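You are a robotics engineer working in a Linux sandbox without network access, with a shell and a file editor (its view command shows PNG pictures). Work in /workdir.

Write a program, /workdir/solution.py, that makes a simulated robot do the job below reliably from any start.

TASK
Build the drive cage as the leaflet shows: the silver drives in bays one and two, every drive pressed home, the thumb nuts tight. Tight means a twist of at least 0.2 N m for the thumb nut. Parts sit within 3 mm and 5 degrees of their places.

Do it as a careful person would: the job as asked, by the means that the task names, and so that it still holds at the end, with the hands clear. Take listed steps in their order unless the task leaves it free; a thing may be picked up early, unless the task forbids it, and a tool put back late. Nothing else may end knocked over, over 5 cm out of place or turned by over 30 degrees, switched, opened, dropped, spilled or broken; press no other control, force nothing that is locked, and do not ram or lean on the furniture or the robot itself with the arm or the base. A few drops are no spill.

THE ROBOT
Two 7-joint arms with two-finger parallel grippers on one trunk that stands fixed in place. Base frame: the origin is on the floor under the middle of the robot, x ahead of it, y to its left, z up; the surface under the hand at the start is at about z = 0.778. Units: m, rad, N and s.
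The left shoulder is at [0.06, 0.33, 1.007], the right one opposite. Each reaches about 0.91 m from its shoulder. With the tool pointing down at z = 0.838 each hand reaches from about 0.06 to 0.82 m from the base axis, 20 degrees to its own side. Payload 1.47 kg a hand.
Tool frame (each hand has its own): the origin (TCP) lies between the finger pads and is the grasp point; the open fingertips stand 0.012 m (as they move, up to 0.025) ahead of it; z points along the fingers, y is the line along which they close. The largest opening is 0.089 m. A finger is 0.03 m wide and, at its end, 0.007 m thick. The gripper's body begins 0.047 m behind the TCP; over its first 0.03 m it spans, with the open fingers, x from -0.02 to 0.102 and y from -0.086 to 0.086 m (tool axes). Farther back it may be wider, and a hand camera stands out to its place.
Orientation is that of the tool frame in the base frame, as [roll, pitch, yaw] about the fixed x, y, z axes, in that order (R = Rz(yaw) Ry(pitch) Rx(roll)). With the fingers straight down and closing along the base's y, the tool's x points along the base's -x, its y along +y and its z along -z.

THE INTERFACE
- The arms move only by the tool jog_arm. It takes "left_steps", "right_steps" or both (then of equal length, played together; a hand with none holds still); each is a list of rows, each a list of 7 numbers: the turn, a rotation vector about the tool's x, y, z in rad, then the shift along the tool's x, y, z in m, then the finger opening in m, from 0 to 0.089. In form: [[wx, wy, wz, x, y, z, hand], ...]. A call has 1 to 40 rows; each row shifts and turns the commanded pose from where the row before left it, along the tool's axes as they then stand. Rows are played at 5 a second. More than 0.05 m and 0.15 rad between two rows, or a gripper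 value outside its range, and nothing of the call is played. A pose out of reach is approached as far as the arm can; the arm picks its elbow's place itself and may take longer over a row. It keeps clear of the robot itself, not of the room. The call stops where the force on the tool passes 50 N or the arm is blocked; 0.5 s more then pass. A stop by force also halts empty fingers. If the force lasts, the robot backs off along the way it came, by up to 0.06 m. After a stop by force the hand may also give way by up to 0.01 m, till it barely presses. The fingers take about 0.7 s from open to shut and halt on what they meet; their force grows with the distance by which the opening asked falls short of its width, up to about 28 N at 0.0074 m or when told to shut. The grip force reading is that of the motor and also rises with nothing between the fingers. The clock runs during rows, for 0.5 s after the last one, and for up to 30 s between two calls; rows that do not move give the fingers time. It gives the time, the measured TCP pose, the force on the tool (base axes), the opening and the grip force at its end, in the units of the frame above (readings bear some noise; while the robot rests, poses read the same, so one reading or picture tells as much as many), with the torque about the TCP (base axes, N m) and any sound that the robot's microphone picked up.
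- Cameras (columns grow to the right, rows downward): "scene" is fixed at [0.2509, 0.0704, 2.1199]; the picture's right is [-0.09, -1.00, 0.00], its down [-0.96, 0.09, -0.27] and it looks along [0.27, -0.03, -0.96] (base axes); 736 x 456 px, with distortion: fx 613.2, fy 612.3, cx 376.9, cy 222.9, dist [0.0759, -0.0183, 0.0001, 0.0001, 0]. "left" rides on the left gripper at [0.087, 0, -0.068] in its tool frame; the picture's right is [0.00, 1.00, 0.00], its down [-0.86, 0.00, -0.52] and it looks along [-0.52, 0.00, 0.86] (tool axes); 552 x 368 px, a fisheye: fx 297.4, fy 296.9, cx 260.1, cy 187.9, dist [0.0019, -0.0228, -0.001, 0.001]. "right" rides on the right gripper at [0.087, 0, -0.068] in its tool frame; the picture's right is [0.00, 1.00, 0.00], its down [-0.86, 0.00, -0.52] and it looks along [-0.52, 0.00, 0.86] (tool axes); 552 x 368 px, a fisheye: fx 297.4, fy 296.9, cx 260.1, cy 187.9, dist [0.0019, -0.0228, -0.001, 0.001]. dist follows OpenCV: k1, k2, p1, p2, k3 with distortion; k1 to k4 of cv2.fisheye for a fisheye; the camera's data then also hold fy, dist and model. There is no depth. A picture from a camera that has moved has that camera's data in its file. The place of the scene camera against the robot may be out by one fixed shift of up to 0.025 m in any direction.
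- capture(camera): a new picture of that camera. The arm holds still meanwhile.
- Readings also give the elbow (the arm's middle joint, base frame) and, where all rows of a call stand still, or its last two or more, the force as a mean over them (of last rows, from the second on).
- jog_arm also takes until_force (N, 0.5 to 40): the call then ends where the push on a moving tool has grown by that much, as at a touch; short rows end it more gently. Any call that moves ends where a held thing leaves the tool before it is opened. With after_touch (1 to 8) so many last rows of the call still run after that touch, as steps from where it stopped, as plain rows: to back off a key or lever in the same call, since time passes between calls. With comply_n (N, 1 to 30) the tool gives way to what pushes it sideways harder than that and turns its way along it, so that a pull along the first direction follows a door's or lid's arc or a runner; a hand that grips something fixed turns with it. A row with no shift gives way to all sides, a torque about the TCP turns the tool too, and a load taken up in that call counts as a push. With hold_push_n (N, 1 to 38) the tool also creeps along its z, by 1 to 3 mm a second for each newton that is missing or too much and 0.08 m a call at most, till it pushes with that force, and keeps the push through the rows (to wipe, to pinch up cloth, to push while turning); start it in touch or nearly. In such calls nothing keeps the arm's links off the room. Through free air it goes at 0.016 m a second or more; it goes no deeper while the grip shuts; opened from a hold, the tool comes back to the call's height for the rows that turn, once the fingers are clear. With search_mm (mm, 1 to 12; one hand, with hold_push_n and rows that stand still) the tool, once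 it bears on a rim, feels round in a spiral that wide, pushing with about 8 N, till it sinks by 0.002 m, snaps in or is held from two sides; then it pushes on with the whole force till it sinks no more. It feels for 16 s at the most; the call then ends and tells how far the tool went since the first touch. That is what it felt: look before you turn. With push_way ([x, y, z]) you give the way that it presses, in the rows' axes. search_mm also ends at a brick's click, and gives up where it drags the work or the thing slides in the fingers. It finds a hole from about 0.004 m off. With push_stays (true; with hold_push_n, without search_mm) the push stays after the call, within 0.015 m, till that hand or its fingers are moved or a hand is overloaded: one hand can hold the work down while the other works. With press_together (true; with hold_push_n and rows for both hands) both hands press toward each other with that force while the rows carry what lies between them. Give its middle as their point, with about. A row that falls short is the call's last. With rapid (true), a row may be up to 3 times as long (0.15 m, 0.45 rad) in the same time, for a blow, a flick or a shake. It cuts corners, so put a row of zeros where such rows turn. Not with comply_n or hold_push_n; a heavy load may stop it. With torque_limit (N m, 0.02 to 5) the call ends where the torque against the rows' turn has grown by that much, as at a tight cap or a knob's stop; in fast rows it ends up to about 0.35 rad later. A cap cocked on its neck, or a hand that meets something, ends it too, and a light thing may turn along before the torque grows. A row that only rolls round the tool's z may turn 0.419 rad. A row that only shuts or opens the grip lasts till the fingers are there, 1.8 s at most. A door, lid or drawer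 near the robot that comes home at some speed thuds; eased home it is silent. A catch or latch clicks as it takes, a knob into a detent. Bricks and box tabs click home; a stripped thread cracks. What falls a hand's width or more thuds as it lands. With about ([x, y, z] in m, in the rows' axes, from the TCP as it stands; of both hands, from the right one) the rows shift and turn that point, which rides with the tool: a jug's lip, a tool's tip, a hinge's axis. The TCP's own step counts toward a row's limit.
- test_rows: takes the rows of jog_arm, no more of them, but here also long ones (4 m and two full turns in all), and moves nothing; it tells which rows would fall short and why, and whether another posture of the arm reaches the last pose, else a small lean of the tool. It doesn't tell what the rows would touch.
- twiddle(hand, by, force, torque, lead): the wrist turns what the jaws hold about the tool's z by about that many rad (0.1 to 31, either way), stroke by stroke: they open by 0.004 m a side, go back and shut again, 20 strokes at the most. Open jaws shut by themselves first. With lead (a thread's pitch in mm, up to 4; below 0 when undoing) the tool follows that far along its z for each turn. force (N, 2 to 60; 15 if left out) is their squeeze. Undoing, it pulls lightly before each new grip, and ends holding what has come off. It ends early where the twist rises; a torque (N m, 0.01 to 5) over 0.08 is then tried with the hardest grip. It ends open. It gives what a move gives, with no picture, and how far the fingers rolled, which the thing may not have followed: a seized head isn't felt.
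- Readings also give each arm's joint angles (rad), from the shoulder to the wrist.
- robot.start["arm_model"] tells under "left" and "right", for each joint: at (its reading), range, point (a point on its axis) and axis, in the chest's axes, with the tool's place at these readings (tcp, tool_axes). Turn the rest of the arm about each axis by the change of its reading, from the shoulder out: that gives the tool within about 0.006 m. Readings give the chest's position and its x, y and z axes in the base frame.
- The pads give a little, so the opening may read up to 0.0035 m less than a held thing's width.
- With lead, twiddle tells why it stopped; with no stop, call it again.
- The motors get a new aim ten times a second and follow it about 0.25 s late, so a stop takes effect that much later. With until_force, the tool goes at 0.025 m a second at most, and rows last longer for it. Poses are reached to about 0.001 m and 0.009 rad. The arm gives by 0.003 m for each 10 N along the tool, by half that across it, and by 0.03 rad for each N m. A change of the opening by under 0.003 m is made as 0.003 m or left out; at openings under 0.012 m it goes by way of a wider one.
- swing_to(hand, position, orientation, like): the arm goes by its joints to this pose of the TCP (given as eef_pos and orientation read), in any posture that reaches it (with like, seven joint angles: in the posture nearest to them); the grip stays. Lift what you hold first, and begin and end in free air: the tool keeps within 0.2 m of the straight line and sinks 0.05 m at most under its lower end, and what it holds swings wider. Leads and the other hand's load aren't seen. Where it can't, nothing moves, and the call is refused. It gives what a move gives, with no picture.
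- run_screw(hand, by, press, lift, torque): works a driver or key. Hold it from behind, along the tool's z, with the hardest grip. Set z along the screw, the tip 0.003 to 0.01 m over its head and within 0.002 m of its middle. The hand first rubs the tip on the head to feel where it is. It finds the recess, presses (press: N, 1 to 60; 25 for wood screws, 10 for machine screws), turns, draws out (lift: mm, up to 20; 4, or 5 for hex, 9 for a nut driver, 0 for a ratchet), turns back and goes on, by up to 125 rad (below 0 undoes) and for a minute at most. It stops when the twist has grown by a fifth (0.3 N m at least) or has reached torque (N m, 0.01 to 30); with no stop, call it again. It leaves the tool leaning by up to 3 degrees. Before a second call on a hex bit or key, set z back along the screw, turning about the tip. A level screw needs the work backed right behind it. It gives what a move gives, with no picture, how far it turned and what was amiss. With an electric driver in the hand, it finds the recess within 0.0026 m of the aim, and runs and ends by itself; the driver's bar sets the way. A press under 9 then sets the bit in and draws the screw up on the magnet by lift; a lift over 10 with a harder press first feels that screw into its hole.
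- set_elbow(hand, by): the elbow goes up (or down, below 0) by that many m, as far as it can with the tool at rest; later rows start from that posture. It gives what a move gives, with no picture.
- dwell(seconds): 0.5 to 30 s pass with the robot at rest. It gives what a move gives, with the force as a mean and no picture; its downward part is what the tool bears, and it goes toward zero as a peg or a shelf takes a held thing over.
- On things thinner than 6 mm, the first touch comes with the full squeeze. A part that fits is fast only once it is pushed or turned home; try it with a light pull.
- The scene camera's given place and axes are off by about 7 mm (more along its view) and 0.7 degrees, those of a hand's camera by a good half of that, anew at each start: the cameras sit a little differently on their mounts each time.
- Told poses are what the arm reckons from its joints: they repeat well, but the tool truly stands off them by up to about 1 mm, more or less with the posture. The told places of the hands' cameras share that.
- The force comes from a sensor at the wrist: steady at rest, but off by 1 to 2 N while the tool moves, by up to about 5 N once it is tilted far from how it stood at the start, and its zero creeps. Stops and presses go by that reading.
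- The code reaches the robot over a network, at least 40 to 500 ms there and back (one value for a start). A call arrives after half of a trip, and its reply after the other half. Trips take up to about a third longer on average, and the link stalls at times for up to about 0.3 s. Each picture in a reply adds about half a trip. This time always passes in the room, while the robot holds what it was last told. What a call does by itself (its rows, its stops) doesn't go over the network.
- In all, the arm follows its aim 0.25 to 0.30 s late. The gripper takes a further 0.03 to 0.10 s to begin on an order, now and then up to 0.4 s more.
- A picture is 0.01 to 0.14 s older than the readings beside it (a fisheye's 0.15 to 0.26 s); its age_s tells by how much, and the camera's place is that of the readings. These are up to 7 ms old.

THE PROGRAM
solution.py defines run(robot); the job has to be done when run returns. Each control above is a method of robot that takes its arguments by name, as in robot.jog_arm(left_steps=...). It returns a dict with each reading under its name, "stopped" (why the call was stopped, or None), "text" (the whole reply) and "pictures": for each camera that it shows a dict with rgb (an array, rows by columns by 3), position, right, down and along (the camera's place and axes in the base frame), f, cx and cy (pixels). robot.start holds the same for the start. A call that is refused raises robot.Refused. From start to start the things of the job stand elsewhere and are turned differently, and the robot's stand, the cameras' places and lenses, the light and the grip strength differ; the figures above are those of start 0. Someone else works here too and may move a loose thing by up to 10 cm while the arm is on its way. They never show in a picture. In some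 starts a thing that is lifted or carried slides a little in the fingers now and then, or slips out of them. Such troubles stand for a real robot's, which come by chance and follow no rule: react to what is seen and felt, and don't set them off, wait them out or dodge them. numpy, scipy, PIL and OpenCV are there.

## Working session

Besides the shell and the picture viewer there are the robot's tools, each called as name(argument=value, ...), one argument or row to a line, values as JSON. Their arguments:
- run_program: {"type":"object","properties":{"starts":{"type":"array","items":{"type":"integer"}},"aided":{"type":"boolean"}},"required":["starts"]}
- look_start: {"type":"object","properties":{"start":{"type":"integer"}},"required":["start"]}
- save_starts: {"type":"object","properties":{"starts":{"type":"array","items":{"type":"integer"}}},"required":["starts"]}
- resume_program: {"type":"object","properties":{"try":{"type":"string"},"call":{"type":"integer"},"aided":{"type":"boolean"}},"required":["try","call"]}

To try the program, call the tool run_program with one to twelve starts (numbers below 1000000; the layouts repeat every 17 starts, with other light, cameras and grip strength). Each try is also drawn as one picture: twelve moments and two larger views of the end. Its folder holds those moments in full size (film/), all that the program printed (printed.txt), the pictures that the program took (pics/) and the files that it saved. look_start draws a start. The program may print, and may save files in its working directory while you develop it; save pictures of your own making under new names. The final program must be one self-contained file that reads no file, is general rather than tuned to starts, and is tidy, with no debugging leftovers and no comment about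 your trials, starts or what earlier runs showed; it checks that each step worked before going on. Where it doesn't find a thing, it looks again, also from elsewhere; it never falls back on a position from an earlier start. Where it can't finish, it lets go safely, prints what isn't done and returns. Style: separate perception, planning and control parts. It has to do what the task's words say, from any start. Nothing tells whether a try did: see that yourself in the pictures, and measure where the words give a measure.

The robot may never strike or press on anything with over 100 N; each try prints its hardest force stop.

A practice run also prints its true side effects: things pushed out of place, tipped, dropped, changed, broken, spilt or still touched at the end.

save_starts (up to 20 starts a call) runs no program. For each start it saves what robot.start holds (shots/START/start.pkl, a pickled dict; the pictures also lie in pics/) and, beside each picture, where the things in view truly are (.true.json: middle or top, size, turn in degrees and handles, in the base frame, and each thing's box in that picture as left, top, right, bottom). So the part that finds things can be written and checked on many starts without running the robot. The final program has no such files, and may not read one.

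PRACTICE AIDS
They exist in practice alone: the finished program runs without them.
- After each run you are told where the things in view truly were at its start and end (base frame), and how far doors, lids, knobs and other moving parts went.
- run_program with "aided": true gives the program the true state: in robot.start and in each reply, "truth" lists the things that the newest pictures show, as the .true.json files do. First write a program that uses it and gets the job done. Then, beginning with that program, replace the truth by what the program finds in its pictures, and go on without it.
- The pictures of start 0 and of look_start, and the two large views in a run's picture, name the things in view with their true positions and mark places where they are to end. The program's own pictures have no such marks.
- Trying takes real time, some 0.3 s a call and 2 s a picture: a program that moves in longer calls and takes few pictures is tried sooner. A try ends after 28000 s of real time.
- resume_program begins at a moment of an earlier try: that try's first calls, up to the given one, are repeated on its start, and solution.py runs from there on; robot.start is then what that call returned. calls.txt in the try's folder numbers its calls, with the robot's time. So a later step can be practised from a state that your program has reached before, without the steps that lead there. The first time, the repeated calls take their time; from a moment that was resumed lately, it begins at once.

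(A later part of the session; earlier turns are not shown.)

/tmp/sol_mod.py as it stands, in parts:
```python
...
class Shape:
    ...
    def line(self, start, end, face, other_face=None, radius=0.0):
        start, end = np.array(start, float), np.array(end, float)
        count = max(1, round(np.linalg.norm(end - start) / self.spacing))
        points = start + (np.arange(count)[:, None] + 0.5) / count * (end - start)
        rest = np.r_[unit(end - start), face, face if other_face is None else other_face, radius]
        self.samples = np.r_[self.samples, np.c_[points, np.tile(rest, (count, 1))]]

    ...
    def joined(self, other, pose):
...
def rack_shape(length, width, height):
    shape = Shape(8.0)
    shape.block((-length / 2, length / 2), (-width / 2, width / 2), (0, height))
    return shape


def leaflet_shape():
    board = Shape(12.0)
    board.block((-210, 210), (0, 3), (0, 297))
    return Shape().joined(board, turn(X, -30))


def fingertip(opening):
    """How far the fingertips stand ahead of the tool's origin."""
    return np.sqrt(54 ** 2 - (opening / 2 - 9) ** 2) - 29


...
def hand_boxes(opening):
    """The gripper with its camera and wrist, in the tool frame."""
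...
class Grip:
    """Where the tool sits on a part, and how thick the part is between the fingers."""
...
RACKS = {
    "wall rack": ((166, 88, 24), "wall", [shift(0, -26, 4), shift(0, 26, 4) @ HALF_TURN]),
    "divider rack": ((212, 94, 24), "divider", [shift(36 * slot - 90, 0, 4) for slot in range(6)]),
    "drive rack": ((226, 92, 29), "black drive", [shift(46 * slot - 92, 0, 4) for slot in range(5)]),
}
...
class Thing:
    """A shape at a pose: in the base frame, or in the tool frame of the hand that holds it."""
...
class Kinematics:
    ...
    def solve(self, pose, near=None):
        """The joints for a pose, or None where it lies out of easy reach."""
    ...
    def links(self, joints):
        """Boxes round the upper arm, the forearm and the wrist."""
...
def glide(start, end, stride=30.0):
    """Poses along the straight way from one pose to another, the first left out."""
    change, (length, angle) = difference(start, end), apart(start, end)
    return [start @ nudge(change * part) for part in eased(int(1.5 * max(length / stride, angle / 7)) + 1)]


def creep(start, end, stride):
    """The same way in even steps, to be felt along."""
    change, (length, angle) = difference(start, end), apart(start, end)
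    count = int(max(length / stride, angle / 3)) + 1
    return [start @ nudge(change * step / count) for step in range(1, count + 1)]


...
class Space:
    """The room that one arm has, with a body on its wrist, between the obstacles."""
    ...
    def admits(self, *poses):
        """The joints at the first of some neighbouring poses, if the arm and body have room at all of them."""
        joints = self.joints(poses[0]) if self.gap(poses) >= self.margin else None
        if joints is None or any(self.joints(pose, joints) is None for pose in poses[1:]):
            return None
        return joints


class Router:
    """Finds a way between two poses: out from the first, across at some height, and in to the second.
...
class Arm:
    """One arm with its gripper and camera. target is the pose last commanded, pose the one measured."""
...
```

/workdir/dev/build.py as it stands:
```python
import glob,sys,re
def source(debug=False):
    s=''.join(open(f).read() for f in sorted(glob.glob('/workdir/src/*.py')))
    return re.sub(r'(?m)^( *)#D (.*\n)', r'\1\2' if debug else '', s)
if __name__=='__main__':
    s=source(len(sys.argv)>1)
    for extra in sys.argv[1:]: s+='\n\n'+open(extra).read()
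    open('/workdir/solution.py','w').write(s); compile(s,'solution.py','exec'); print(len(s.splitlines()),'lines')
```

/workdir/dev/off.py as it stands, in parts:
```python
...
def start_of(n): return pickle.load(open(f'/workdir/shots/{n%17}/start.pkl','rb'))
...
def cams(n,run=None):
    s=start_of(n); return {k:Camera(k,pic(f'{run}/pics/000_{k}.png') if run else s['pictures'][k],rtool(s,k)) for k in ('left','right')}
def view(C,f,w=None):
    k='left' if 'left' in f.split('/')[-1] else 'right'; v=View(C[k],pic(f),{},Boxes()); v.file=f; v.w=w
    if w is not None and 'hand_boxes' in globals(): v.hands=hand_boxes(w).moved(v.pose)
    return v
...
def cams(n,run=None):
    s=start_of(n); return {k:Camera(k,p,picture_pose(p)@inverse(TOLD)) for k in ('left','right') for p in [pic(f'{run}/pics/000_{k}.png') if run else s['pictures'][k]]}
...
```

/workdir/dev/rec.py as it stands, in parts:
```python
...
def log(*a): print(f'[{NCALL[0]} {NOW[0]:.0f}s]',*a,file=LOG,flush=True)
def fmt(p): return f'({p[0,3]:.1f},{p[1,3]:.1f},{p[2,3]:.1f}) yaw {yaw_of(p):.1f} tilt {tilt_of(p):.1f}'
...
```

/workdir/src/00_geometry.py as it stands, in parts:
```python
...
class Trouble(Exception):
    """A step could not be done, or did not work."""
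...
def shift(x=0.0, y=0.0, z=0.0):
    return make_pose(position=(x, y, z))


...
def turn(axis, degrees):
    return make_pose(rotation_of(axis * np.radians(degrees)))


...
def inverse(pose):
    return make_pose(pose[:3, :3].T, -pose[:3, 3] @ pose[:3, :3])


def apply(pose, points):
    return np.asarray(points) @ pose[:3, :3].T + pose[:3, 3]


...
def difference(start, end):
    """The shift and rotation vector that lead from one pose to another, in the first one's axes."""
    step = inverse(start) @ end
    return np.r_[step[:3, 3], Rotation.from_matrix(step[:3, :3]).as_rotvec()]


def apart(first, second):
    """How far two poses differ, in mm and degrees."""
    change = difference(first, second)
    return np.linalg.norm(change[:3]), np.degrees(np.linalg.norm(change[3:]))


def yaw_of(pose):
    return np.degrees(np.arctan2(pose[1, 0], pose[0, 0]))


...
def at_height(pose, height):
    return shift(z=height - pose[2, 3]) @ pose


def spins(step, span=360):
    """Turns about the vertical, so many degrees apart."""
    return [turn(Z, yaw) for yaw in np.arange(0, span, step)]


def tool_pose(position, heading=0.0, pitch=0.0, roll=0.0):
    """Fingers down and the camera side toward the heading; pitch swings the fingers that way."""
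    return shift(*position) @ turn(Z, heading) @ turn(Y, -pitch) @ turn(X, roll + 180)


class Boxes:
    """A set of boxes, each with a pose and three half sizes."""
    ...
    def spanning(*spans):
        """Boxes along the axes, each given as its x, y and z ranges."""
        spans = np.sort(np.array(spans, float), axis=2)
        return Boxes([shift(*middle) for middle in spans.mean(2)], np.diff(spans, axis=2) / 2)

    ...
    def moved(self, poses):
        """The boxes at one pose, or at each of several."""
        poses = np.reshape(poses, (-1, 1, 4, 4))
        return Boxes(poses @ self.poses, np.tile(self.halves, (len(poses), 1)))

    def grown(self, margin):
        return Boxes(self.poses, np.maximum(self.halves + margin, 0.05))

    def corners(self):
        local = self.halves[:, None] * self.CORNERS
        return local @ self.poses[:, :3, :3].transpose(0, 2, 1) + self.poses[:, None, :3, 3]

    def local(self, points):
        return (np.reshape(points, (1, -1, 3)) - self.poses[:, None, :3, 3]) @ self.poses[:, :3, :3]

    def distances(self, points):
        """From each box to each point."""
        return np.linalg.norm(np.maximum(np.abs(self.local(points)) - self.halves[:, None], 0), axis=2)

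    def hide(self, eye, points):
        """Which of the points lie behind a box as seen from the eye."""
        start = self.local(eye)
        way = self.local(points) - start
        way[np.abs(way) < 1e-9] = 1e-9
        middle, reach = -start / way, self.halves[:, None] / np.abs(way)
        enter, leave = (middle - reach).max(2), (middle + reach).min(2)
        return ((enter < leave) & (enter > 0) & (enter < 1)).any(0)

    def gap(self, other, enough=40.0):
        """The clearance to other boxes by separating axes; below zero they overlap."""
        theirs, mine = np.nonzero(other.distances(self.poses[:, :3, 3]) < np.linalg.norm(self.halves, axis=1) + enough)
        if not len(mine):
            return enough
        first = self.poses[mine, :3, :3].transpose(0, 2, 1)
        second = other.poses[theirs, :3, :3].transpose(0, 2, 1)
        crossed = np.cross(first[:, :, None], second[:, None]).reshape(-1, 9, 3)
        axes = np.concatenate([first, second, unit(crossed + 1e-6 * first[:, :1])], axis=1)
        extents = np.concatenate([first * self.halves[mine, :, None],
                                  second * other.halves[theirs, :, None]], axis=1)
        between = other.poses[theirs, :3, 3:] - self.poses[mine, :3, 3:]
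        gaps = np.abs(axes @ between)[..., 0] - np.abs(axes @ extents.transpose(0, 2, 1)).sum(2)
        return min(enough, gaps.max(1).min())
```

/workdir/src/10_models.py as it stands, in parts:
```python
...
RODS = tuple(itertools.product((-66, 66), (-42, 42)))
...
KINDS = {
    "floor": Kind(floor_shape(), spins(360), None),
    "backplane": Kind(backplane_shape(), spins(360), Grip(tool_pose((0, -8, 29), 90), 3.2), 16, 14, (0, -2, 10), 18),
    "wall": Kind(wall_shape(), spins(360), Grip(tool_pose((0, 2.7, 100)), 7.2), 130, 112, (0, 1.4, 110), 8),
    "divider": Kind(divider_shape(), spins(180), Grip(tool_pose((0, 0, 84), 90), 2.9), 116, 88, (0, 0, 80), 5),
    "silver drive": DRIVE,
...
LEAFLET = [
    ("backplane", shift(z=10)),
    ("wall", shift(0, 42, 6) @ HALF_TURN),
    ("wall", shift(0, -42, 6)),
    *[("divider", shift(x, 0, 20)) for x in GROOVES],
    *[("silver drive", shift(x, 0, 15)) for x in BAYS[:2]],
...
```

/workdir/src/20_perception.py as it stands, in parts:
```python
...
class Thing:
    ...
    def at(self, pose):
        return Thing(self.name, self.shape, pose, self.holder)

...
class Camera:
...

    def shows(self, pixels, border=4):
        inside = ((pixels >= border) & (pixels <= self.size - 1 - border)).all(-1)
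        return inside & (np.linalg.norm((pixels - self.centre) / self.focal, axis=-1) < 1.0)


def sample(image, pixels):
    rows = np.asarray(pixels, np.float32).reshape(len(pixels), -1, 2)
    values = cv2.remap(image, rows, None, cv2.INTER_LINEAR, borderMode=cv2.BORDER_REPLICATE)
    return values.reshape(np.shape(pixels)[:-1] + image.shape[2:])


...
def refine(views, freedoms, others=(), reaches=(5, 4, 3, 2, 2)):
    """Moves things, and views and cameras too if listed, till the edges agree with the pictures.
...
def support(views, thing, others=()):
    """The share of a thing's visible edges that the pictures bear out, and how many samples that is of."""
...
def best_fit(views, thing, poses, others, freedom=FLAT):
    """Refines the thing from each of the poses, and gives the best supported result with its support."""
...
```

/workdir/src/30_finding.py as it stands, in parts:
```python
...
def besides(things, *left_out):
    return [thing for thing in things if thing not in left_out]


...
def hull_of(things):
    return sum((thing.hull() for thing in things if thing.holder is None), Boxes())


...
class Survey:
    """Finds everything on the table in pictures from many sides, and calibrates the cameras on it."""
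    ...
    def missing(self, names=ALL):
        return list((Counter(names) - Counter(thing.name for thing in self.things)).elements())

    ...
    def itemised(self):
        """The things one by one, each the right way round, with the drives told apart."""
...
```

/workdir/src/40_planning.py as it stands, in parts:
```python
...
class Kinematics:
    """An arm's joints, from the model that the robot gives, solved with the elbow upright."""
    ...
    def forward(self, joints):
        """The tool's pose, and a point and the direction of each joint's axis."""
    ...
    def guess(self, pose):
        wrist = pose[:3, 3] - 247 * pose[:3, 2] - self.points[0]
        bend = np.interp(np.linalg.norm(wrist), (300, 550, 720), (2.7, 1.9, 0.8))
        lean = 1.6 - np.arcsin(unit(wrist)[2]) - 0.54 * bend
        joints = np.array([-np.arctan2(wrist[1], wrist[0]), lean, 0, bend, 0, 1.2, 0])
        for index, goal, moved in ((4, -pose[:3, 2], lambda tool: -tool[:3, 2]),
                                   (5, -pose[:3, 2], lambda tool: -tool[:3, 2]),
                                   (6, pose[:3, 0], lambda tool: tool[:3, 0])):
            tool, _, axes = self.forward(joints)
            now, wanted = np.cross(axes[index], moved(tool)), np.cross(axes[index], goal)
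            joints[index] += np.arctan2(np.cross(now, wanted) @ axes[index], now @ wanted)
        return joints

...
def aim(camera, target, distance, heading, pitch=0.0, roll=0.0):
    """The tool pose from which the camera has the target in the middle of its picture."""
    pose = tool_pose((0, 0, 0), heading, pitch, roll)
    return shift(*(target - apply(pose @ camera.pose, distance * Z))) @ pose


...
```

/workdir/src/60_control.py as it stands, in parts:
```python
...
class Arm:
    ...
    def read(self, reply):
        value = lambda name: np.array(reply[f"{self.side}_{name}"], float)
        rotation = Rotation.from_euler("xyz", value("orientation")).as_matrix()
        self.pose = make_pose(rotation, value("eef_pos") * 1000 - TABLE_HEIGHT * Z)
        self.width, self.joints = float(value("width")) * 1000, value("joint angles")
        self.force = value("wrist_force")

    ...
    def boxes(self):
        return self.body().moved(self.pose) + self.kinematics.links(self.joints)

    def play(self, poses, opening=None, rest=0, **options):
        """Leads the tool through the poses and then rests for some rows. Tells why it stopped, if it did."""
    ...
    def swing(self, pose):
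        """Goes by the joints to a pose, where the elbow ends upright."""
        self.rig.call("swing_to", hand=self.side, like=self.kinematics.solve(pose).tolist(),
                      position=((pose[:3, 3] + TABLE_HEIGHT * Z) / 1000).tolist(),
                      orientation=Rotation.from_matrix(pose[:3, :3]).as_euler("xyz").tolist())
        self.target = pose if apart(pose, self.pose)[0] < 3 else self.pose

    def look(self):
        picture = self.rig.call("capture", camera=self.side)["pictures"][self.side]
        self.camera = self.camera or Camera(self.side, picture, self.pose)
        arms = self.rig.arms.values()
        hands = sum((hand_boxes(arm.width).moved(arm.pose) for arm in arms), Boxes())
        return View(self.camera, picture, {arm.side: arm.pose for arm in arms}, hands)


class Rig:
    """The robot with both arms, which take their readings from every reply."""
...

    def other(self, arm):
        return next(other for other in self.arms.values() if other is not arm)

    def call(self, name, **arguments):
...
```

```bash
cd /workdir; python3 - <<'E'
p='src/00_geometry.py'; s=open(p).read()
old=s[s.index("    def local(self"):s.index("    def gap(self")]
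s=s.replace(old,'''    def local(self, points):
        """The points in each box's frame, as boxes by axes by points."""
        return self.poses[:, :3, :3].transpose(0, 2, 1) @ (np.reshape(points, (-1, 3)).T - self.poses[:, :3, 3:])

    def distances(self, points):
        """From each box to each point."""
        return np.linalg.norm(np.maximum(np.abs(self.local(points)) - self.halves[..., None], 0), axis=1)

    def hide(self, eye, points):
        """Which of the points lie behind a box as seen from the eye."""
        start = self.local(eye)
        way = self.local(points) - start
        way[np.abs(way) < 1e-9] = 1e-9
        middle, reach = -start / way, self.halves[..., None] / np.abs(way)
        enter, leave = (middle - reach).max(1), (middle + reach).min(1)
        return ((enter < leave) & (enter > 0) & (enter < 1)).any(0)

''')
open(p,'w').write(s)
p='src/20_perception.py'; s=open(p).read()
old=s[s.index("    def shows(self"):s.index("def sample(")]
s=s.replace(old,'''    def shows(self, pixels, border=4):
        column, row = np.moveaxis(pixels, -1, 0)
        width, height = self.size - 1 - border
        inside = (column >= border) & (row >= border) & (column <= width) & (row <= height)
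        return inside & ((column - self.centre[0]) ** 2 + (row - self.centre[1]) ** 2 < self.focal[0] ** 2)


''')
open(p,'w').write(s)
E
cat >> src/30_finding.py <<'E'


class Scene:
    """What is known to stand on the table. The cage is its floor joined with the parts fitted so far."""

    HELD = np.array([4, 0.6, 5, 0.008, 0.08, 0.008])
    SETTLED = np.array([2, 2, 0.5, 0.002, 0.002, 0.02])
    OTHER_ARM = np.array([1, 1, 1, 0.002, 0.002, 0.002])

    def __init__(self, things):
        self.things = things
        self.cage = self.named("floor")[0]

    def named(self, name):
        return [thing for thing in self.things if thing.name == name]

    def others(self, *things):
        return besides(self.things, *things)

    def absorb(self, part, seat):
        self.things.remove(part)
        self.cage.shape = self.cage.shape.joined(part.shape, seat)

    def confirm(self, views, thing):
        """Whether the thing is still about where it was. If so, its pose is brought up to date."""
        pose, score = best_fit(views, thing, [thing.pose], self.others(thing), self.SETTLED)
        #D log('  confirm',thing.name,'%.2f'%score,support(views,thing.at(pose),self.others(thing))[1],difference(thing.pose,pose)*[1,1,1,57,57,57])
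        if score > 0.3:
            thing.pose = pose
        return score > 0.3

    def measure_held(self, views, part):
        """Finds how a held part sits in the fingers and lies to the cage, from its own and the other hand's view."""
        freedom = (self.HELD.reshape(2, 3) @ np.abs(part.pose[:3, :3])).ravel()
        stage = {self.cage: self.SETTLED, **{view: self.OTHER_ARM for view in views[1:]}}
        #D before=part.pose,self.cage.pose,views[-1].pose
        refine(views, stage, self.others(self.cage), (5, 4, 3))
        slides = [shift(z=slide) @ part.pose for slide in (0, 4, -4, 8, 13)]
        part.pose = best_fit(views, part, slides, self.others(part), freedom)[0]
        refine(views, {part: freedom, **stage}, self.others(part, self.cage), (2, 2, 2))
        scores = [support(views, thing, self.others(thing))[0] for thing in (part, self.cage)]
        #D log('  held',np.array(scores),*[difference(a,b)*[1,1,1,57,57,57] for a,b in zip(before,(part.pose,self.cage.pose,views[-1].pose))])
        return min(scores) > 0.25

    def find_in_seat(self, views, part, seat):
        """How high a released part stands over its seat, or None if it is not in its guides."""
        kind = KINDS[part.name]
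        heights = np.arange(0, kind.engaged - seat[2, 3] + 3, 5)
        poses = [self.cage.pose @ shift(z=height) @ seat for height in heights]
        pose, score = best_fit(views, part, poses, self.others(part), np.array([1, 1, 3, 0.01, 0.01, 0.01]))
        offset = difference(self.cage.pose @ seat, pose)
        #D log('  seat','%.2f'%score,support(views,part.at(pose),self.others(part))[1],offset*[1,1,1,57,57,57])
        if score < 0.3 or np.hypot(*offset[:2]) > 3 or np.linalg.norm(offset[3:5]) > 0.07:
            return None
        part.pose = pose
        return offset[2]
E
cat > src/50_choices.py <<'E'


# ----------------------------------------------------------------------------
# Planning: which hand, which grip, and from where to look
# ----------------------------------------------------------------------------

SURVEY_OPENING = 60
ARRIVAL = 22

# Where the left camera is aimed to survey the table (x, y, distance, heading, pitch); the right one mirrors it.
VANTAGES = [(400, 330, 340, 0, 12), (540, 400, 340, 30, 15), (680, 300, 340, 0, 25), (790, 100, 380, 0, 48),
            (640, 40, 340, 0, 25), (520, 0, 320, 70, 10), (380, 30, 340, 0, 15), (520, 120, 320, -70, 10)]


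def drawn_back(pose, distance):
    return pose @ shift(z=-distance)


def raised(pose, height):
    return shift(z=height) @ pose


def fitting_grips(kind):
    """The grips with which a part can be fitted."""
    return [Grip(kind.grip.pose @ spin, kind.grip.width) for spin in spins(180)]


class Pick:
    """A hand with a grip, and the tool's poses at the part and short of it."""

    def __init__(self, arm, grip, pose, hover, joints):
        self.arm, self.grip, self.pose, self.hover, self.joints = arm, grip, pose, hover, joints


class Planner:
    """Makes the choices that depend on where things are. Until there is a scene it keeps high over the table."""

    TABLE = Boxes.spanning(((150, 1100), (-800, 900), (-50, 0)))
    UNSEEN = Boxes.spanning(((150, 1100), (-800, 900), (0, 140)), ((790, 1100), (-400, 400), (0, 270)))

    def __init__(self, arms):
        self.arms, self.scene = arms, None

    def other(self, arm):
        return besides(self.arms, arm)[0]

    def obstacles(self, *left_out):
        """The table, the things on it, and the room's wall at its right end."""
        edge = -520 if self.scene is None else self.scene.named("wall rack")[0].pose[1, 3] - 425
        room = self.TABLE + Boxes.spanning(((0, 1100), (edge - 100, edge), (0, 900)))
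        return room + (self.UNSEEN if self.scene is None else hull_of(self.scene.others(*left_out)))

    def route(self, arm, goal, opening):
        body = arm.body() + hand_boxes(opening)
        space = Space(arm.kinematics, body, self.obstacles() + self.other(arm).boxes().grown(15))
        if arm.held is None:
            return Router(space).route(arm.target, arm.joints, goal, 45)
        load = arm.held.hull().corners().mean((0, 1))
        return Router(space, load, hull_of(self.scene.things)).route(arm.target, arm.joints, goal, 30)

    def vantages(self, arm, offset):
        poses = [aim(arm.camera, np.array([x - offset, (y - offset) * arm.outward, 0]), distance,
                     (heading + offset / 2) * arm.outward, pitch) for x, y, distance, heading, pitch in VANTAGES]
        space = Space(arm.kinematics, hand_boxes(SURVEY_OPENING), self.obstacles())
        return [pose for pose in poses if space.admits(pose) is not None]

    def reach_for(self, arm, part, grip, pose):
        """A pick at that tool pose, if the open hand can get there along its fingers."""
        hand = hand_boxes(grip.opening) + hand_boxes(grip.width)
        space = Space(arm.kinematics, hand, self.obstacles(part), 0.8)
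        if space.gap(pose) < space.margin:
            return None
        everything = self.obstacles()
        for back in range(40, 130, 10):
            if hand.moved(drawn_back(pose, back)).gap(everything) > 10:
                joints = space.admits(pose, *(drawn_back(pose, back * share) for share in (0.25, 0.5, 0.75, 1)))
                return None if joints is None else Pick(arm, grip, pose, drawn_back(pose, back), joints)
        return None

    def lowest_release(self, part, seated, width):
        """The lowest pose over the seated one at which the fingers have room to let go."""
        hand, obstacles = hand_boxes(width) + hand_boxes(width + 6), self.obstacles(part)
        for height in range(110):
            if hand.moved(raised(seated, height)).gap(obstacles, 3) > 1.2:
                return raised(seated, height)
        return raised(seated, 110)

    def placings(self, arm, part, seat, held, width):
        """The ways round in which a part, held so, can be lowered into its seat: (seat, joints) for each."""
        kind, found = KINDS[part.name], []
        space = Space(arm.kinematics, hand_boxes(width), self.obstacles(part), 1.0)
        for symmetry in kind.symmetries:
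            seated = self.scene.cage.pose @ seat @ symmetry @ inverse(held)
            if arm.kinematics.solve(seated) is None:
                continue
            release = self.lowest_release(part, seated, width)
            joints = space.admits(release, raised(seated, kind.entry + ARRIVAL - seat[2, 3]))
            if joints is not None and (release - seated)[2, 3] + seat[2, 3] < kind.engaged:
                found.append((seat @ symmetry, joints))
        return found

    def strain(self, arm, *postures):
        """How awkward it is to go through these joint angles."""
        ease = min(arm.kinematics.ease(joints) for joints in postures)
        turning = np.abs(np.diff([joints[6] for joints in postures])).sum()
        return (4 * max(0.5 - ease, 0) + 0.15 * turning
                + sum(0.1 * abs(joints[6]) + max(joints[0] * arm.outward, 0) for joints in postures))

    def direct_pick(self, part, seat):
        """The easiest pick after which the same hand can fit the part, with the way round of its seat."""
        kind, options = KINDS[part.name], []
        for arm, grip in itertools.product(self.arms, fitting_grips(kind)):
            picks = [self.reach_for(arm, part, grip, part.pose @ symmetry @ grip.pose) for symmetry in kind.symmetries]
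            if any(picks):
                placings = self.placings(arm, part, seat, inverse(grip.pose), grip.width)
                options += [(self.strain(arm, pick.joints, joints), pick, way)
                            for pick in filter(None, picks) for way, joints in placings]
        return min(options, key=lambda option: option[0])[1:] if options else None

    def lifted(self, arm):
        """The pose straight above at which the held part is clear of what it stood on or in."""
        hull, obstacles = arm.held.hull(), self.obstacles()
        for height in range(20, 180, 4):
            pose = raised(arm.target, height)
            if hull.moved(pose).gap(obstacles) > 10 and hull.moved(pose).corners()[..., 2].min() > 22:
                break
        return pose

    def watching(self, arm, worker, poses, target):
        """A pose from which the idle hand sees the target from the side, while the other works at these poses."""
        working = sum((hand_boxes(30).moved(pose) + worker.kinematics.links(worker.kinematics.solve(pose))
                       for pose in poses), Boxes())
        space = Space(arm.kinematics, hand_boxes(89), self.obstacles() + working.grown(25), 12)
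        closing = np.degrees(np.arctan2(*poses[0][1::-1, 1]))

        def cost(choice):
            azimuth, elevation, distance, spin = choice
            askew = abs((azimuth - closing + 90) % 180 - 90)
            return (abs(askew - 25) / 25 + (elevation - 30) / 15 + (distance - 250) / 50 + abs(spin) / 60
                    + abs(azimuth - 70 * arm.outward) / 100)

        choices = itertools.product(np.arange(0, 181, 15) * arm.outward, (30, 42), (250, 285, 330), (0, -45, 45, -90, 90))
        for azimuth, elevation, distance, spin in sorted(choices, key=cost):
            eye = aim(arm.camera, target, distance, azimuth, elevation - 59) @ arm.camera.pose @ turn(Z, spin)
            pose = eye @ inverse(arm.camera.pose)
            if not working.hide(eye[:3, 3], target + [[0, 0, -5]]).any() and space.admits(pose) is not None:
                return pose
        raise Trouble("there is no room for the second hand to watch")

    def site(self):
        """Where the cage is best built: before the robot, its numbers toward it, with room all round."""
        floor = self.scene.cage
        plate = Boxes.spanning(((-76, 76), (-58, 58), (0, 130)))
        wishes = [(thing.hull(), 70 if "rack" in thing.name else 55) for thing in self.scene.others(floor)]
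        middle = np.array([self.scene.named("divider rack")[0].pose[0, 3] / 2 + 170, 0])

        def cost(pose):
            crowding = sum(max(wish - plate.moved(pose).gap(hull, wish), 0) ** 2 for hull, wish in wishes)
            return crowding / 4 + np.linalg.norm(pose[:2, 3] - middle) + 3 * abs(yaw_of(pose) + 90)

        sites = [shift(x, y) @ turn(Z, -90) for x in range(330, 531, 15) for y in range(-150, 181, 15)]
        best = min(sites, key=cost)
        return floor.pose if cost(floor.pose) < cost(best) + 70 else best

    def floor_picks(self, site):
        """The picks by a rod with which the floor can be set on the site, the easiest first."""
        floor, options = self.scene.cage, []
        for arm, (x, y), spin in itertools.product(self.arms, RODS, spins(180)):
            grip = Grip(tool_pose((x, y, 107), np.degrees(np.arctan2(y, x)) + 90) @ spin, 4.3)
            pick = self.reach_for(arm, floor, grip, floor.pose @ grip.pose)
            placing = self.reach_for(arm, floor, grip, site @ grip.pose)
            if pick and placing:
                options.append((self.strain(arm, pick.joints, placing.joints), pick))
        return [pick for _, pick in sorted(options, key=lambda option: option[0])]
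E
cat > src/80_job.py <<'E'


# ----------------------------------------------------------------------------
# The job
# ----------------------------------------------------------------------------

class Builder:
    def __init__(self, robot):
        self.rig = Rig(robot)
        self.arms = list(self.rig.arms.values())
        self.planner = Planner(self.arms)
        self.scene = None

    # Moving about

    def move(self, arm, goal, opening=None):
        """Takes a free way to the goal; the other arm goes home first if it is in the way."""
        opening = arm.opening if opening is None else opening
        if (np.array(apart(arm.target, goal)) < (0.5, 0.3)).all() and opening == arm.opening:
            return
        #D t0=_time.time()
        route = self.planner.route(arm, goal, opening)
        other = self.planner.other(arm)
        if route is None and other.held is None and goal is not arm.home:
            #D log('  other arm in the way')
            self.move(other, other.home)
            route = self.planner.route(arm, goal, opening)
        if route is None:
            raise Trouble(f"the {arm.side} hand finds no free way")
        if arm.play(route, opening, rest=3):
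            raise Trouble(f"the {arm.side} arm was stopped on its way")
        #D log('  move',arm.side,fmt(goal),len(route),'rows %.1fs'%(_time.time()-t0),'err %.1f'%apart(goal,arm.pose)[0],arm.joints)

    def survey_views(self, offset):
        views = []
        for arm in self.arms:
            self.move(self.planner.other(arm), self.planner.other(arm).home)
            for pose in self.planner.vantages(arm, offset):
                self.move(arm, pose, SURVEY_OPENING)
                views.append(arm.look())
        return views

    def survey(self):
        for arm in self.arms:
            arm.play(glide(arm.target, at_height(arm.target, 350)), SURVEY_OPENING)
        views = []
        for arm in self.arms:
            arm.swing(arm.home)
            arm.play([], rest=3)
            views.append(arm.look())
        for offset in (0, 50):
            views += self.survey_views(offset)
            survey = Survey(views, SURVEY_OPENING)
            if not survey.missing():
                self.scene = self.planner.scene = Scene(survey.itemised())
                return
        raise Trouble("not found: " + ", ".join(survey.missing()))

    # Taking and leaving parts

    def take(self, part, pick):
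        """Grips a part after a last look at it, and lifts it clear."""
        arm, relative = pick.arm, inverse(part.pose) @ pick.pose
        self.move(arm, pick.hover, pick.grip.opening)
        if not self.scene.confirm([arm.look()], part):
            raise Trouble(f"the {part.name} is not where it was")
        pose = part.pose @ relative
        hover = pose @ inverse(pick.pose) @ pick.hover
        if not arm.play([*glide(arm.target, hover), *creep(hover, pose, 5)], until_force=6):
            arm.play([], 0, rest=1)
            #D log('  grip',part.name,arm.width,arm.force)
            if abs(arm.width - pick.grip.width) < 2.5:
                arm.held, part.holder, part.pose = part, arm.side, inverse(pick.grip.pose)
                if arm.play(creep(arm.target, self.planner.lifted(arm), 5), until_force=20):
                    raise Trouble(f"the {part.name} is caught on something")
                return
            arm.play([], pick.grip.opening, rest=1)
        arm.play(glide(arm.target, hover))
        raise Trouble(f"the {arm.side} hand did not get hold of the {part.name}")

    def let_go(self, arm, gap=6):
        part, arm.held = arm.held, None
        part.holder, part.pose = None, arm.pose @ part.pose
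        arm.play([], arm.width + gap, rest=1)

    def withdraw(self, arm):
        """Draws the empty fingers back till they are clear."""
        hand, obstacles = hand_boxes(arm.width), self.planner.obstacles()
        for back in range(30, 150, 10):
            if hand.moved(drawn_back(arm.target, back)).gap(obstacles) > 14:
                break
        arm.play(glide(arm.target, drawn_back(arm.target, back), 15), rest=3)

    # The steps

    def set_floor(self):
        floor, site = self.scene.cage, self.planner.site()
        #D log('SITE',fmt(floor.pose),'->',fmt(site))
        if site is floor.pose:
            return
        pick = self.planner.floor_picks(site)[0]
        arm = pick.arm
        self.take(floor, pick)
        down = site @ pick.grip.pose
        self.move(arm, at_height(down, arm.target[2, 3]))
        arm.play(creep(arm.target, down, 3), until_force=12)
        self.let_go(arm, 12)
        floor.pose = site
        self.withdraw(arm)

    def watch(self, worker, part, seat, held):
        """Brings the other hand to where it sees the part go in."""
        kind, watcher = KINDS[part.name], self.planner.other(worker)
        seated = self.scene.cage.pose @ seat @ inverse(held)
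        poses = [raised(seated, kind.entry + ARRIVAL - seat[2, 3]), self.planner.lowest_release(part, seated, kind.grip.width)]
        target = apply(self.scene.cage.pose, (*seat[:2, 3] * (part.name == "nut"), kind.entry))
        pose = self.planner.watching(watcher, worker, poses, target)
        if not (np.array(apart(watcher.target, pose)) < (8, 3)).all():
            self.move(watcher, pose, 89)
        return watcher

    def tool_for(self, part, seat, height):
        """The tool's pose that has the held part over its seat, its underside at that height."""
        return self.scene.cage.pose @ at_height(seat, height) @ inverse(part.pose)

    def line_up(self, arm, part, seat):
        watcher, height = self.watch(arm, part, seat, part.pose), KINDS[part.name].entry + 4
        for _ in range(4):
            if not self.scene.measure_held([arm.look(), watcher.look()], part):
                raise Trouble(f"the {part.name} is not seen well enough over the cage")
            goal = self.tool_for(part, seat, height)
            #D log('  line up',difference(arm.pose,goal)*[1,1,1,57,57,57])
            close = (np.array(apart(arm.pose, goal)) < (1.5, 1)).all()
            arm.play(glide(arm.target, goal, 8), rest=2)
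            if close:
                return

    def lower(self, arm, part, seat):
        """Lowers the lined-up part into its guides. Tells whether it went in."""
        kind = KINDS[part.name]
        release = self.planner.lowest_release(part, self.tool_for(part, seat, seat[2, 3]), arm.width)
        stopped = arm.play(creep(arm.target, self.tool_for(part, seat, kind.engaged - 1), 2), until_force=4)
        height = (inverse(self.scene.cage.pose) @ arm.pose @ part.pose)[2, 3]
        #D log('  lower',part.name,'%.1f'%height,arm.force,stopped and stopped[:30])
        if height > kind.engaged + 1:
            return False
        arm.play(creep(arm.target, release, 5 if part.name != "nut" else 1.5), until_force=10 if part.name != "nut" else 3)
        #D log('  lower2',part.name,'%.1f'%(inverse(self.scene.cage.pose) @ arm.pose @ part.pose)[2, 3],arm.force,self.rig.heard())
        return True

    def press(self, arm, part, seat):
        """Presses a part home with the shut fingers. Tells whether it sits at its height."""
        kind = KINDS[part.name]
        point = apply(self.scene.cage.pose @ seat, kind.press)
        touching = tool_pose(point + fingertip(0) * Z, yaw_of(arm.target))
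        over = raised(touching, max(part.pose[2, 3] - seat[2, 3], 0) + 10)
        arm.play([], 0, rest=1)
        arm.play(glide(arm.target, over, 15))
        touched = arm.play(creep(arm.target, raised(touching, -5), 2.5), until_force=3)
        #D log('  touch','%.1f'%(arm.pose-touching)[2,3],arm.force,self.rig.heard())
        if touched:
            arm.play([], rest=10, hold_push_n=kind.force)
        height = (arm.pose - touching)[2, 3]
        #D log('  press','%.1f'%height,arm.force,self.rig.heard())
        arm.target = arm.pose
        self.withdraw(arm)
        return touched and abs(height) < 2.5

    def screw_down(self, arm, seat):
        """Runs the nut between the fingers down its rod, stroke by stroke, and tightens it."""
        self.move(self.planner.other(arm), self.planner.other(arm).home)
        for _ in range(14):
            if arm.roll(2.2 - arm.joints[6], 0, torque_limit=0.12):
                break
            #D log('  stroke',arm.width,arm.force,arm.pose[:3,3])
            if arm.held:
                self.let_go(arm, 10)
            arm.play([], 34, rest=1)
            arm.target = at_height(arm.target, self.scene.cage.pose[2, 3] + seat[2, 3] + 28)
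            arm.roll(-2.2 - arm.joints[6], 34)
            arm.play([], 0, rest=1)
        tight = arm.twiddle(by=5, lead=0.8, torque=0.28)
        #D log('  twiddle',self.rig.text[-160:])
        return tight

    def fit(self, name, seat):
        part = min(self.scene.named(name), key=lambda part: apart(part.pose, self.scene.cage.pose)[0])
        pick, seat = self.planner.direct_pick(part, seat)
        arm, kind = pick.arm, KINDS[name]
        #D log('PART',name,arm.side,fmt(pick.pose))
        watcher = self.watch(arm, part, seat, inverse(pick.grip.pose))
        self.scene.confirm([watcher.look()], self.scene.cage)
        self.take(part, pick)
        self.move(arm, self.tool_for(part, seat, kind.entry + ARRIVAL))
        for _ in range(4):
            self.line_up(arm, part, seat)
            if self.lower(arm, part, seat):
                break
            arm.play(glide(arm.target, self.tool_for(part, seat, kind.entry + 4), 8), rest=3)
        else:
            raise Trouble(f"the {name} does not go in")
        if name == "nut":
            self.screw_down(arm, seat)
            self.withdraw(arm)
            self.scene.find_in_seat([arm.look()], part, seat)
        else:
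            self.let_go(arm)
            self.withdraw(arm)
            if self.scene.find_in_seat([arm.look(), watcher.look()], part, seat) is None:
                raise Trouble(f"the {name} is not in its seat")
            self.press(arm, part, seat)
        self.scene.absorb(part, seat)

    def build(self):
        self.survey()
        self.set_floor()
        for name, seat in LEAFLET:
            self.fit(name, seat)
        for arm in self.arms:
            self.move(arm, arm.home)


def run(robot):
    Builder(robot).build()
E
python3 - <<'E'
p='/workdir/src/60_control.py'; s=open(p).read()
s=s.replace('''    def look(self):''','''    def roll(self, angle, opening, **options):
        """Turns the tool about its fingers' line by so many rad."""
        count = int(abs(angle) / 0.4) + 1
        return self.play([self.target @ turn(Z, np.degrees(angle) * step / count) for step in range(1, count + 1)],
                         opening, **options)

    def twiddle(self, **arguments):
        """Tells whether the twist rose to the torque asked for."""
        self.rig.call("twiddle", hand=self.side, **arguments)
        self.target, self.opening = self.pose, self.width
        return "rose to the torque" in self.rig.text

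    def look(self):''')
s=s.replace('''    def other(self, arm):
        return next(other for other in self.arms.values() if other is not arm)
''','''    def heard(self):
        """The sounds in the last reply."""
        return [line for line in self.text.splitlines() if line.startswith("heard")]
''')
open(p,'w').write(s)
E
grep -h -B1 -A1 "heard" runs/01*/printed.txt | cut -c1-200 | head -8
```

```text
0.9085 0.9184 [-2.31, -0.48, 14.96] 
0.9065 0.9172 [-4.03, 1.6, 16.57] heard: snap
0.9045 0.9172 [-6.29, 3.1, 20.68] 
--
left to [0.5471 0.0579 0.9187] [0. 0. 0.] err [ 0.8 -1.4 -1.6] [-5.6  0.   0. ] w 0.0 g 21.0 F [-8.7  4.8 30.1] T [ 0.2   0.55 -0.02] None 268.4 6.0 q3 0.201
heard: snap
[([0.547, 0.038, 0.843], -90.0, 0), ([0.548, 0.078, 0.843], -90.0, 0), ([0.548, 0.058, 0.843], -91.0, 1)]
```

```bash
cd /workdir; sed -i '1a import os; os.environ["OPENBLAS_NUM_THREADS"]="1"; os.environ["OMP_NUM_THREADS"]="1"' dev/off.py; cat >> dev/off.py <<'E'
def saved_things(run):
    P,T,C=pickle.load(open(run+'/fit.pkl','rb'))
    return [Thing(n,rack_shape(*RACKS[n][0]) if n in RACKS else leaflet_shape() if n=='leaflet' else KINDS[n].shape,p) for n,p in T]
E
cat > dev/dry.py <<'E'
"""kinematic dry run of the planning on saved surveys"""
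import sys; sys.path.insert(0,'/workdir/dev')
from off import *
import sol_mod as M
M._time=time
class Fake:
    class Refused(Exception): pass
    def __init__(s,n): s.start=start_of(n)
def builder(run,things=None):
    n=int(run.split('start')[1]); B=Builder(Fake(n)); C=cams(n); B.rows=0
    B.scene=B.planner.scene=Scene(things or saved_things(run))
    for a in B.arms:
        a.camera=C[a.side]; a.pose=a.target=a.home; a.joints=a.kinematics.solve(a.home); a.width=a.opening=60
    def play(a,poses,opening=None,rest=0,**o):
        poses=list(poses); B.rows+=len(poses)+rest+2.5
        for p,q in zip([a.target]+poses,poses):
            d=apart(p,q); assert d[0]<50 and (d[1]<8.5 or d[0]<1e-6),d
        if opening is not None: a.opening=opening; a.width=opening if opening else B.expect
        if poses:
            a.pose=a.target=poses[-1]; j=a.kinematics.solve(a.pose,a.joints); a.joints=j if j is not None else a.kinematics.solve(a.pose); assert a.joints is not None,fmt(a.pose)
    Arm.play=play; Arm.look=lambda a:None
    Scene.confirm=Scene.measure_held=lambda *a:True
    def fis(s,v,part,seat): part.pose=s.cage.pose@seat; return 0
    Scene.find_in_seat=fis
    take=Builder.take
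    def tk(part,pick): B.expect=pick.grip.width; take(B,part,pick)
    B.take=tk
    def sd(arm,seat): B.move(B.planner.other(arm),B.planner.other(arm).home); B.let_go(arm,10); return True
    B.screw_down=sd; B.press=lambda *a:True; B.survey=lambda:0
    return B
if __name__=='__main__':
    verbose=len(sys.argv)>2
    for run in sorted(glob.glob('runs/02[45]_start'+sys.argv[1])):
        L=[]; M.log=print if verbose else lambda *a:L.append(a)
        B=builder(run); t=time.time()
        try: B.build(); r='ok'
        except Exception as e:
            import traceback; r=traceback.format_exc()[-400:]+str(L[-3:])
        print(run,r,'%.0f s cpu'%(time.time()-t),'%.0f s robot'%(B.rows/5),[a[1:] for a in L if a[0]=='SITE'],''.join(a[2][0] for a in L if a[0]=='PART'),sum('in the way' in a[0] for a in L))
E
python3 dev/dry.py 1 v 2>&1 | cut -c1-150 | head -70
```

```text
SITE (381.3,-0.8,0.0) yaw -97.8 tilt 0.0 -> (381.3,-0.8,0.0) yaw -97.8 tilt 0.0
PART backplane right (648.7,12.7,39.0) yaw -1.1 tilt 180.0
  move left (479.2,97.2,140.9) yaw 45.0 tilt 151.0 13 rows 0.0s err 0.0 [0.3  0.25 0.   1.89 0.46 1.28 0.89]
  move right (648.7,12.7,79.0) yaw -1.1 tilt 180.0 21 rows 0.0s err 0.0 [0.53 0.87 0.   1.07 0.   1.2  0.55]
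  grip backplane 3.2 [0. 0. 0.]
  move right (373.3,0.3,67.0) yaw -7.8 tilt 180.0 40 rows 0.5s err 0.0 [0.81 0.13 0.   2.27 0.   0.75 0.95]
  line up [-0.  0. 18.  0.  0.  0.]
  line up [0. 0. 0. 0. 0. 0.]
  lower backplane 13.0 [0. 0. 0.] None
  lower2 backplane 10.0 [0. 0. 0.] []
PART wall right (606.6,-194.9,104.0) yaw -89.9 tilt 180.0
  move left (381.1,176.8,277.3) yaw 90.0 tilt 151.0 11 rows 0.0s err 0.0 [ 0.14 -0.53  0.    2.37  0.53  1.27  1.56]
  move right (606.6,-194.9,154.0) yaw -89.9 tilt 180.0 29 rows 0.1s err 0.0 [0.24 0.34 0.   1.71 0.   1.1  1.81]
  grip wall 7.2 [0. 0. 0.]
  move right (420.2,-6.1,252.0) yaw 82.2 tilt 180.0 52 rows 0.2s err 0.0 [ 0.73  0.02  0.    1.84  0.    1.29 -0.7 ]
  line up [-0. -0. 18.  0.  0.  0.]
  line up [0. 0. 0. 0. 0. 0.]
  lower wall 111.0 [0. 0. 0.] None
  lower2 wall 6.0 [0. 0. 0.] []
PART wall right (653.0,-194.8,104.0) yaw -90.1 tilt 180.0
  move left (469.9,153.1,277.3) yaw 60.0 tilt 151.0 8 rows 0.0s err 0.0 [ 0.16 -0.01  0.    1.84  0.47  1.51  1.13]
  move right (653.0,-194.8,154.0) yaw -90.1 tilt 180.0 39 rows 0.0s err 0.0 [0.22 0.5  0.   1.47 0.   1.18 1.8 ]
  grip wall 7.2 [0. 0. 0.]
  move right (342.3,4.5,252.0) yaw 82.2 tilt 180.0 56 rows 0.3s err 0.0 [ 0.87 -0.14  0.    2.01  0.    1.27 -0.57]
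  line up [ 0.  0. 18.  0.  0.  0.]
  line up [0. 0. 0. 0. 0. 0.]
  lower wall 111.0 [0. 0. 0.] None
  lower2 wall 6.0 [0. 0. 0.] []
PART divider right (490.3,154.4,88.0) yaw -0.1 tilt 180.0
  move left (227.4,87.9,263.3) yaw 150.0 tilt 151.0 63 rows 0.2s err 0.0 [ 1.17 -1.05  0.    2.75 -0.34  1.05 -2.38]
  move right (490.3,154.4,128.0) yaw -0.1 tilt 180.0 34 rows 0.1s err 0.0 [0.84 0.68 0.   1.26 0.   1.2  0.85]
  grip divider 2.9 [0. 0. 0.]
  move right (388.0,48.8,222.0) yaw -7.8 tilt 180.0 21 rows 0.2s err 0.0 [0.86 0.08 0.   1.85 0.   1.21 0.99]
  line up [-0.  0. 18.  0.  0.  0.]
  line up [0. 0. 0. 0. 0. 0.]
  lower divider 87.0 [0. 0. 0.] None
  lower2 divider 20.0 [0. 0. 0.] []
PART divider right (490.4,190.4,88.0) yaw -0.1 tilt 180.0
runs/024_start1  File "/tmp/sol_mod.py", line 1583, in fit
    watcher = self.watch(arm, part, seat, inverse(pick.grip.pose))
  File "/tmp/sol_mod.py", line 1509, in watch
    pose = self.planner.watching(watcher, worker, poses, target)
  File "/tmp/sol_mod.py", line 1263, in watching
    raise Trouble("there is no room for the second hand to watch")
sol_mod.Trouble: there is no room for the second hand to watch
[] 2 s cpu 159 s robot []  0
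```

```bash
cd /workdir; python3 - <<'E'
import sys; sys.path.insert(0,'dev')
from off import *
s=start_of(0)
for k in ('left','right'):
    K=Kinematics(s,k); print(k,K.forward(np.array([0,0,0,1.8,0,1.3,0.]))[2].round(1).tolist(),K.limits.tolist())
p='src/40_planning.py'; s=open(p).read()
s=s.replace("joints = np.array([-np.arctan2(wrist[1], wrist[0]), lean,","joints = np.array([np.arctan2(wrist[1], wrist[0]) * np.sign(self.axes[0, 2]), lean,")
open(p,'w').write(s)
p='src/50_choices.py'; s=open(p).read()
s=s.replace("max(joints[0] * arm.outward, 0)","2 * max(joints[0], 0)")
open(p,'w').write(s)
E
python3 dev/dry.py '*' 2>&1 | cut -c1-250
```

```text
left [[0.0, 0.0, -1.0], [-0.0, 1.0, 0.0], [0.0, 0.0, -1.0], [0.0, 1.0, -0.0], [-1.0, 0.0, 0.2], [0.0, 1.0, -0.0], [-0.0, 0.0, 1.0]] [[-3.05433, 3.05433], [-2.02458, 2.05949], [-3.05433, 3.05433], [-0.05236, 3.15905], [-3.05433, 3.05433], [-1.65806, 3.10669], [-3.05433, 3.05433]]
right [[0.0, 0.0, 1.0], [0.0, 1.0, 0.0], [-0.0, -0.0, 1.0], [0.0, 1.0, -0.0], [1.0, -0.0, -0.2], [0.0, 1.0, 0.0], [0.0, 0.0, -1.0]] [[-3.05433, 3.05433], [-2.02458, 2.05949], [-3.05433, 3.05433], [-0.05236, 3.15905], [-3.05433, 3.05433], [-1.65806, 3.10669], [-3.05433, 3.05433]]
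runs/024_start1  File "/tmp/sol_mod.py", line 1583, in fit
    watcher = self.watch(arm, part, seat, inverse(pick.grip.pose))
  File "/tmp/sol_mod.py", line 1509, in watch
    pose = self.planner.watching(watcher, worker, poses, target)
  File "/tmp/sol_mod.py", line 1263, in watching
    raise Trouble("there is no room for the second hand to watch")
sol_mod.Trouble: there is no room for the second hand to watch
[('  lower', 'divider', '87.0', array([0., 0., 0.]), None), ('  lower2', 'divider', '20.0', array([0., 0., 0.]), []), ('PART', 'divider', 'left', '(490.4,190.4,88.0) yaw -0.1 tilt 180.0')] 2 s cpu 149 s robot [('(381.3,-0.8,0.0) yaw -97.8 tilt 0.0', 
runs/025_start11  File "/tmp/sol_mod.py", line 1583, in fit
    watcher = self.watch(arm, part, seat, inverse(pick.grip.pose))
  File "/tmp/sol_mod.py", line 1509, in watch
    pose = self.planner.watching(watcher, worker, poses, target)
  File "/tmp/sol_mod.py", line 1263, in watching
    raise Trouble("there is no room for the second hand to watch")
sol_mod.Trouble: there is no room for the second hand to watch
[('  lower', 'divider', '87.0', array([0., 0., 0.]), None), ('  lower2', 'divider', '20.0', array([0., 0., 0.]), []), ('PART', 'divider', 'left', '(490.2,140.7,88.0) yaw 0.0 tilt 180.0')] 2 s cpu 178 s robot [('(393.5,-64.6,0.0) yaw 176.7 tilt 0.0', 
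runs/025_start13  File "/tmp/sol_mod.py", line 1583, in fit
    watcher = self.watch(arm, part, seat, inverse(pick.grip.pose))
  File "/tmp/sol_mod.py", line 1509, in watch
    pose = self.planner.watching(watcher, worker, poses, target)
  File "/tmp/sol_mod.py", line 1263, in watching
    raise Trouble("there is no room for the second hand to watch")
sol_mod.Trouble: there is no room for the second hand to watch
[('  lower', 'divider', '87.0', array([0., 0., 0.]), None), ('  lower2', 'divider', '20.0', array([0., 0., 0.]), []), ('PART', 'divider', 'left', '(490.0,191.2,88.0) yaw -0.0 tilt 180.0')] 2 s cpu 174 s robot [('(375.4,-50.1,-0.0) yaw -60.1 tilt 0.0'
runs/025_start14 Traceback (most recent call last):
  File "/workdir/dev/dry.py", line 36, in <module>
    try: B.build(); r='ok'
         ~~~~~~~^^
  File "/tmp/sol_mod.py", line 1610, in build
    self.fit(name, seat)
    ~~~~~~~~^^^^^^^^^^^^
  File "/tmp/sol_mod.py", line 1580, in fit
    pick, seat = self.planner.direct_pick(part, seat)
    ^^^^^^^^^^
TypeError: cannot unpack non-iterable NoneType object
[('  move', 'left', '(483.5,78.5,167.0) yaw -129.9 tilt 180.0', 30, 'rows 0.0s', 'err 0.0', array([ 0.54,  0.1 ,  0.  ,  1.99,  0.  ,  1.05, -1.73])), ('  grip', 'floor', 4.3, array([0., 0., 0.])), ('  move', 'left', '(402.0,-36.0,131.0) yaw 32.5 til
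runs/025_start3 Traceback (most recent call last):
  File "/workdir/dev/dry.py", line 36, in <module>
    try: B.build(); r='ok'
         ~~~~~~~^^
  File "/tmp/sol_mod.py", line 1610, in build
    self.fit(name, seat)
    ~~~~~~~~^^^^^^^^^^^^
  File "/tmp/sol_mod.py", line 1580, in fit
    pick, seat = self.planner.direct_pick(part, seat)
    ^^^^^^^^^^
TypeError: cannot unpack non-iterable NoneType object
[('  move', 'right', '(571.0,-122.4,167.0) yaw -31.7 tilt 180.0', 14, 'rows 0.0s', 'err 0.0', array([0.39, 0.29, 0.  , 1.74, 0.  , 1.12, 0.94])), ('  grip', 'floor', 4.3, array([0., 0., 0.])), ('  move', 'right', '(462.0,66.0,131.0) yaw 147.5 tilt 18
runs/025_start5  File "/tmp/sol_mod.py", line 1583, in fit
    watcher = self.watch(arm, part, seat, inverse(pick.grip.pose))
  File "/tmp/sol_mod.py", line 1509, in watch
    pose = self.planner.watching(watcher, worker, poses, target)
  File "/tmp/sol_mod.py", line 1263, in watching
    raise Trouble("there is no room for the second hand to watch")
sol_mod.Trouble: there is no room for the second hand to watch
[('  lower', 'divider', '87.0', array([0., 0., 0.]), None), ('  lower2', 'divider', '20.0', array([0., 0., 0.]), []), ('PART', 'divider', 'left', '(540.7,290.9,88.0) yaw 0.0 tilt 180.0')] 2 s cpu 178 s robot [('(446.2,100.5,0.0) yaw 170.8 tilt 0.0', 
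runs/025_start6  File "/tmp/sol_mod.py", line 1583, in fit
    watcher = self.watch(arm, part, seat, inverse(pick.grip.pose))
  File "/tmp/sol_mod.py", line 1509, in watch
    pose = self.planner.watching(watcher, worker, poses, target)
  File "/tmp/sol_mod.py", line 1263, in watching
    raise Trouble("there is no room for the second hand to watch")
sol_mod.Trouble: there is no room for the second hand to watch
[('  lower', 'divider', '87.0', array([0., 0., 0.]), None), ('  lower2', 'divider', '20.0', array([0., 0., 0.]), []), ('PART', 'divider', 'left', '(490.1,240.8,88.0) yaw -0.1 tilt 180.0')] 2 s cpu 185 s robot [('(389.5,59.6,-0.0) yaw 96.3 tilt 0.0', 
runs/025_start8  File "/tmp/sol_mod.py", line 1583, in fit
    watcher = self.watch(arm, part, seat, inverse(pick.grip.pose))
  File "/tmp/sol_mod.py", line 1509, in watch
    pose = self.planner.watching(watcher, worker, poses, target)
  File "/tmp/sol_mod.py", line 1263, in watching
    raise Trouble("there is no room for the second hand to watch")
sol_mod.Trouble: there is no room for the second hand to watch
[('  lower', 'divider', '87.0', array([0., 0., 0.]), None), ('  lower2', 'divider', '20.0', array([0., 0., 0.]), []), ('PART', 'divider', 'left', '(490.4,190.6,88.0) yaw -0.1 tilt 180.0')] 2 s cpu 170 s robot [('(488.4,25.4,-0.0) yaw -71.1 tilt 0.0',
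```

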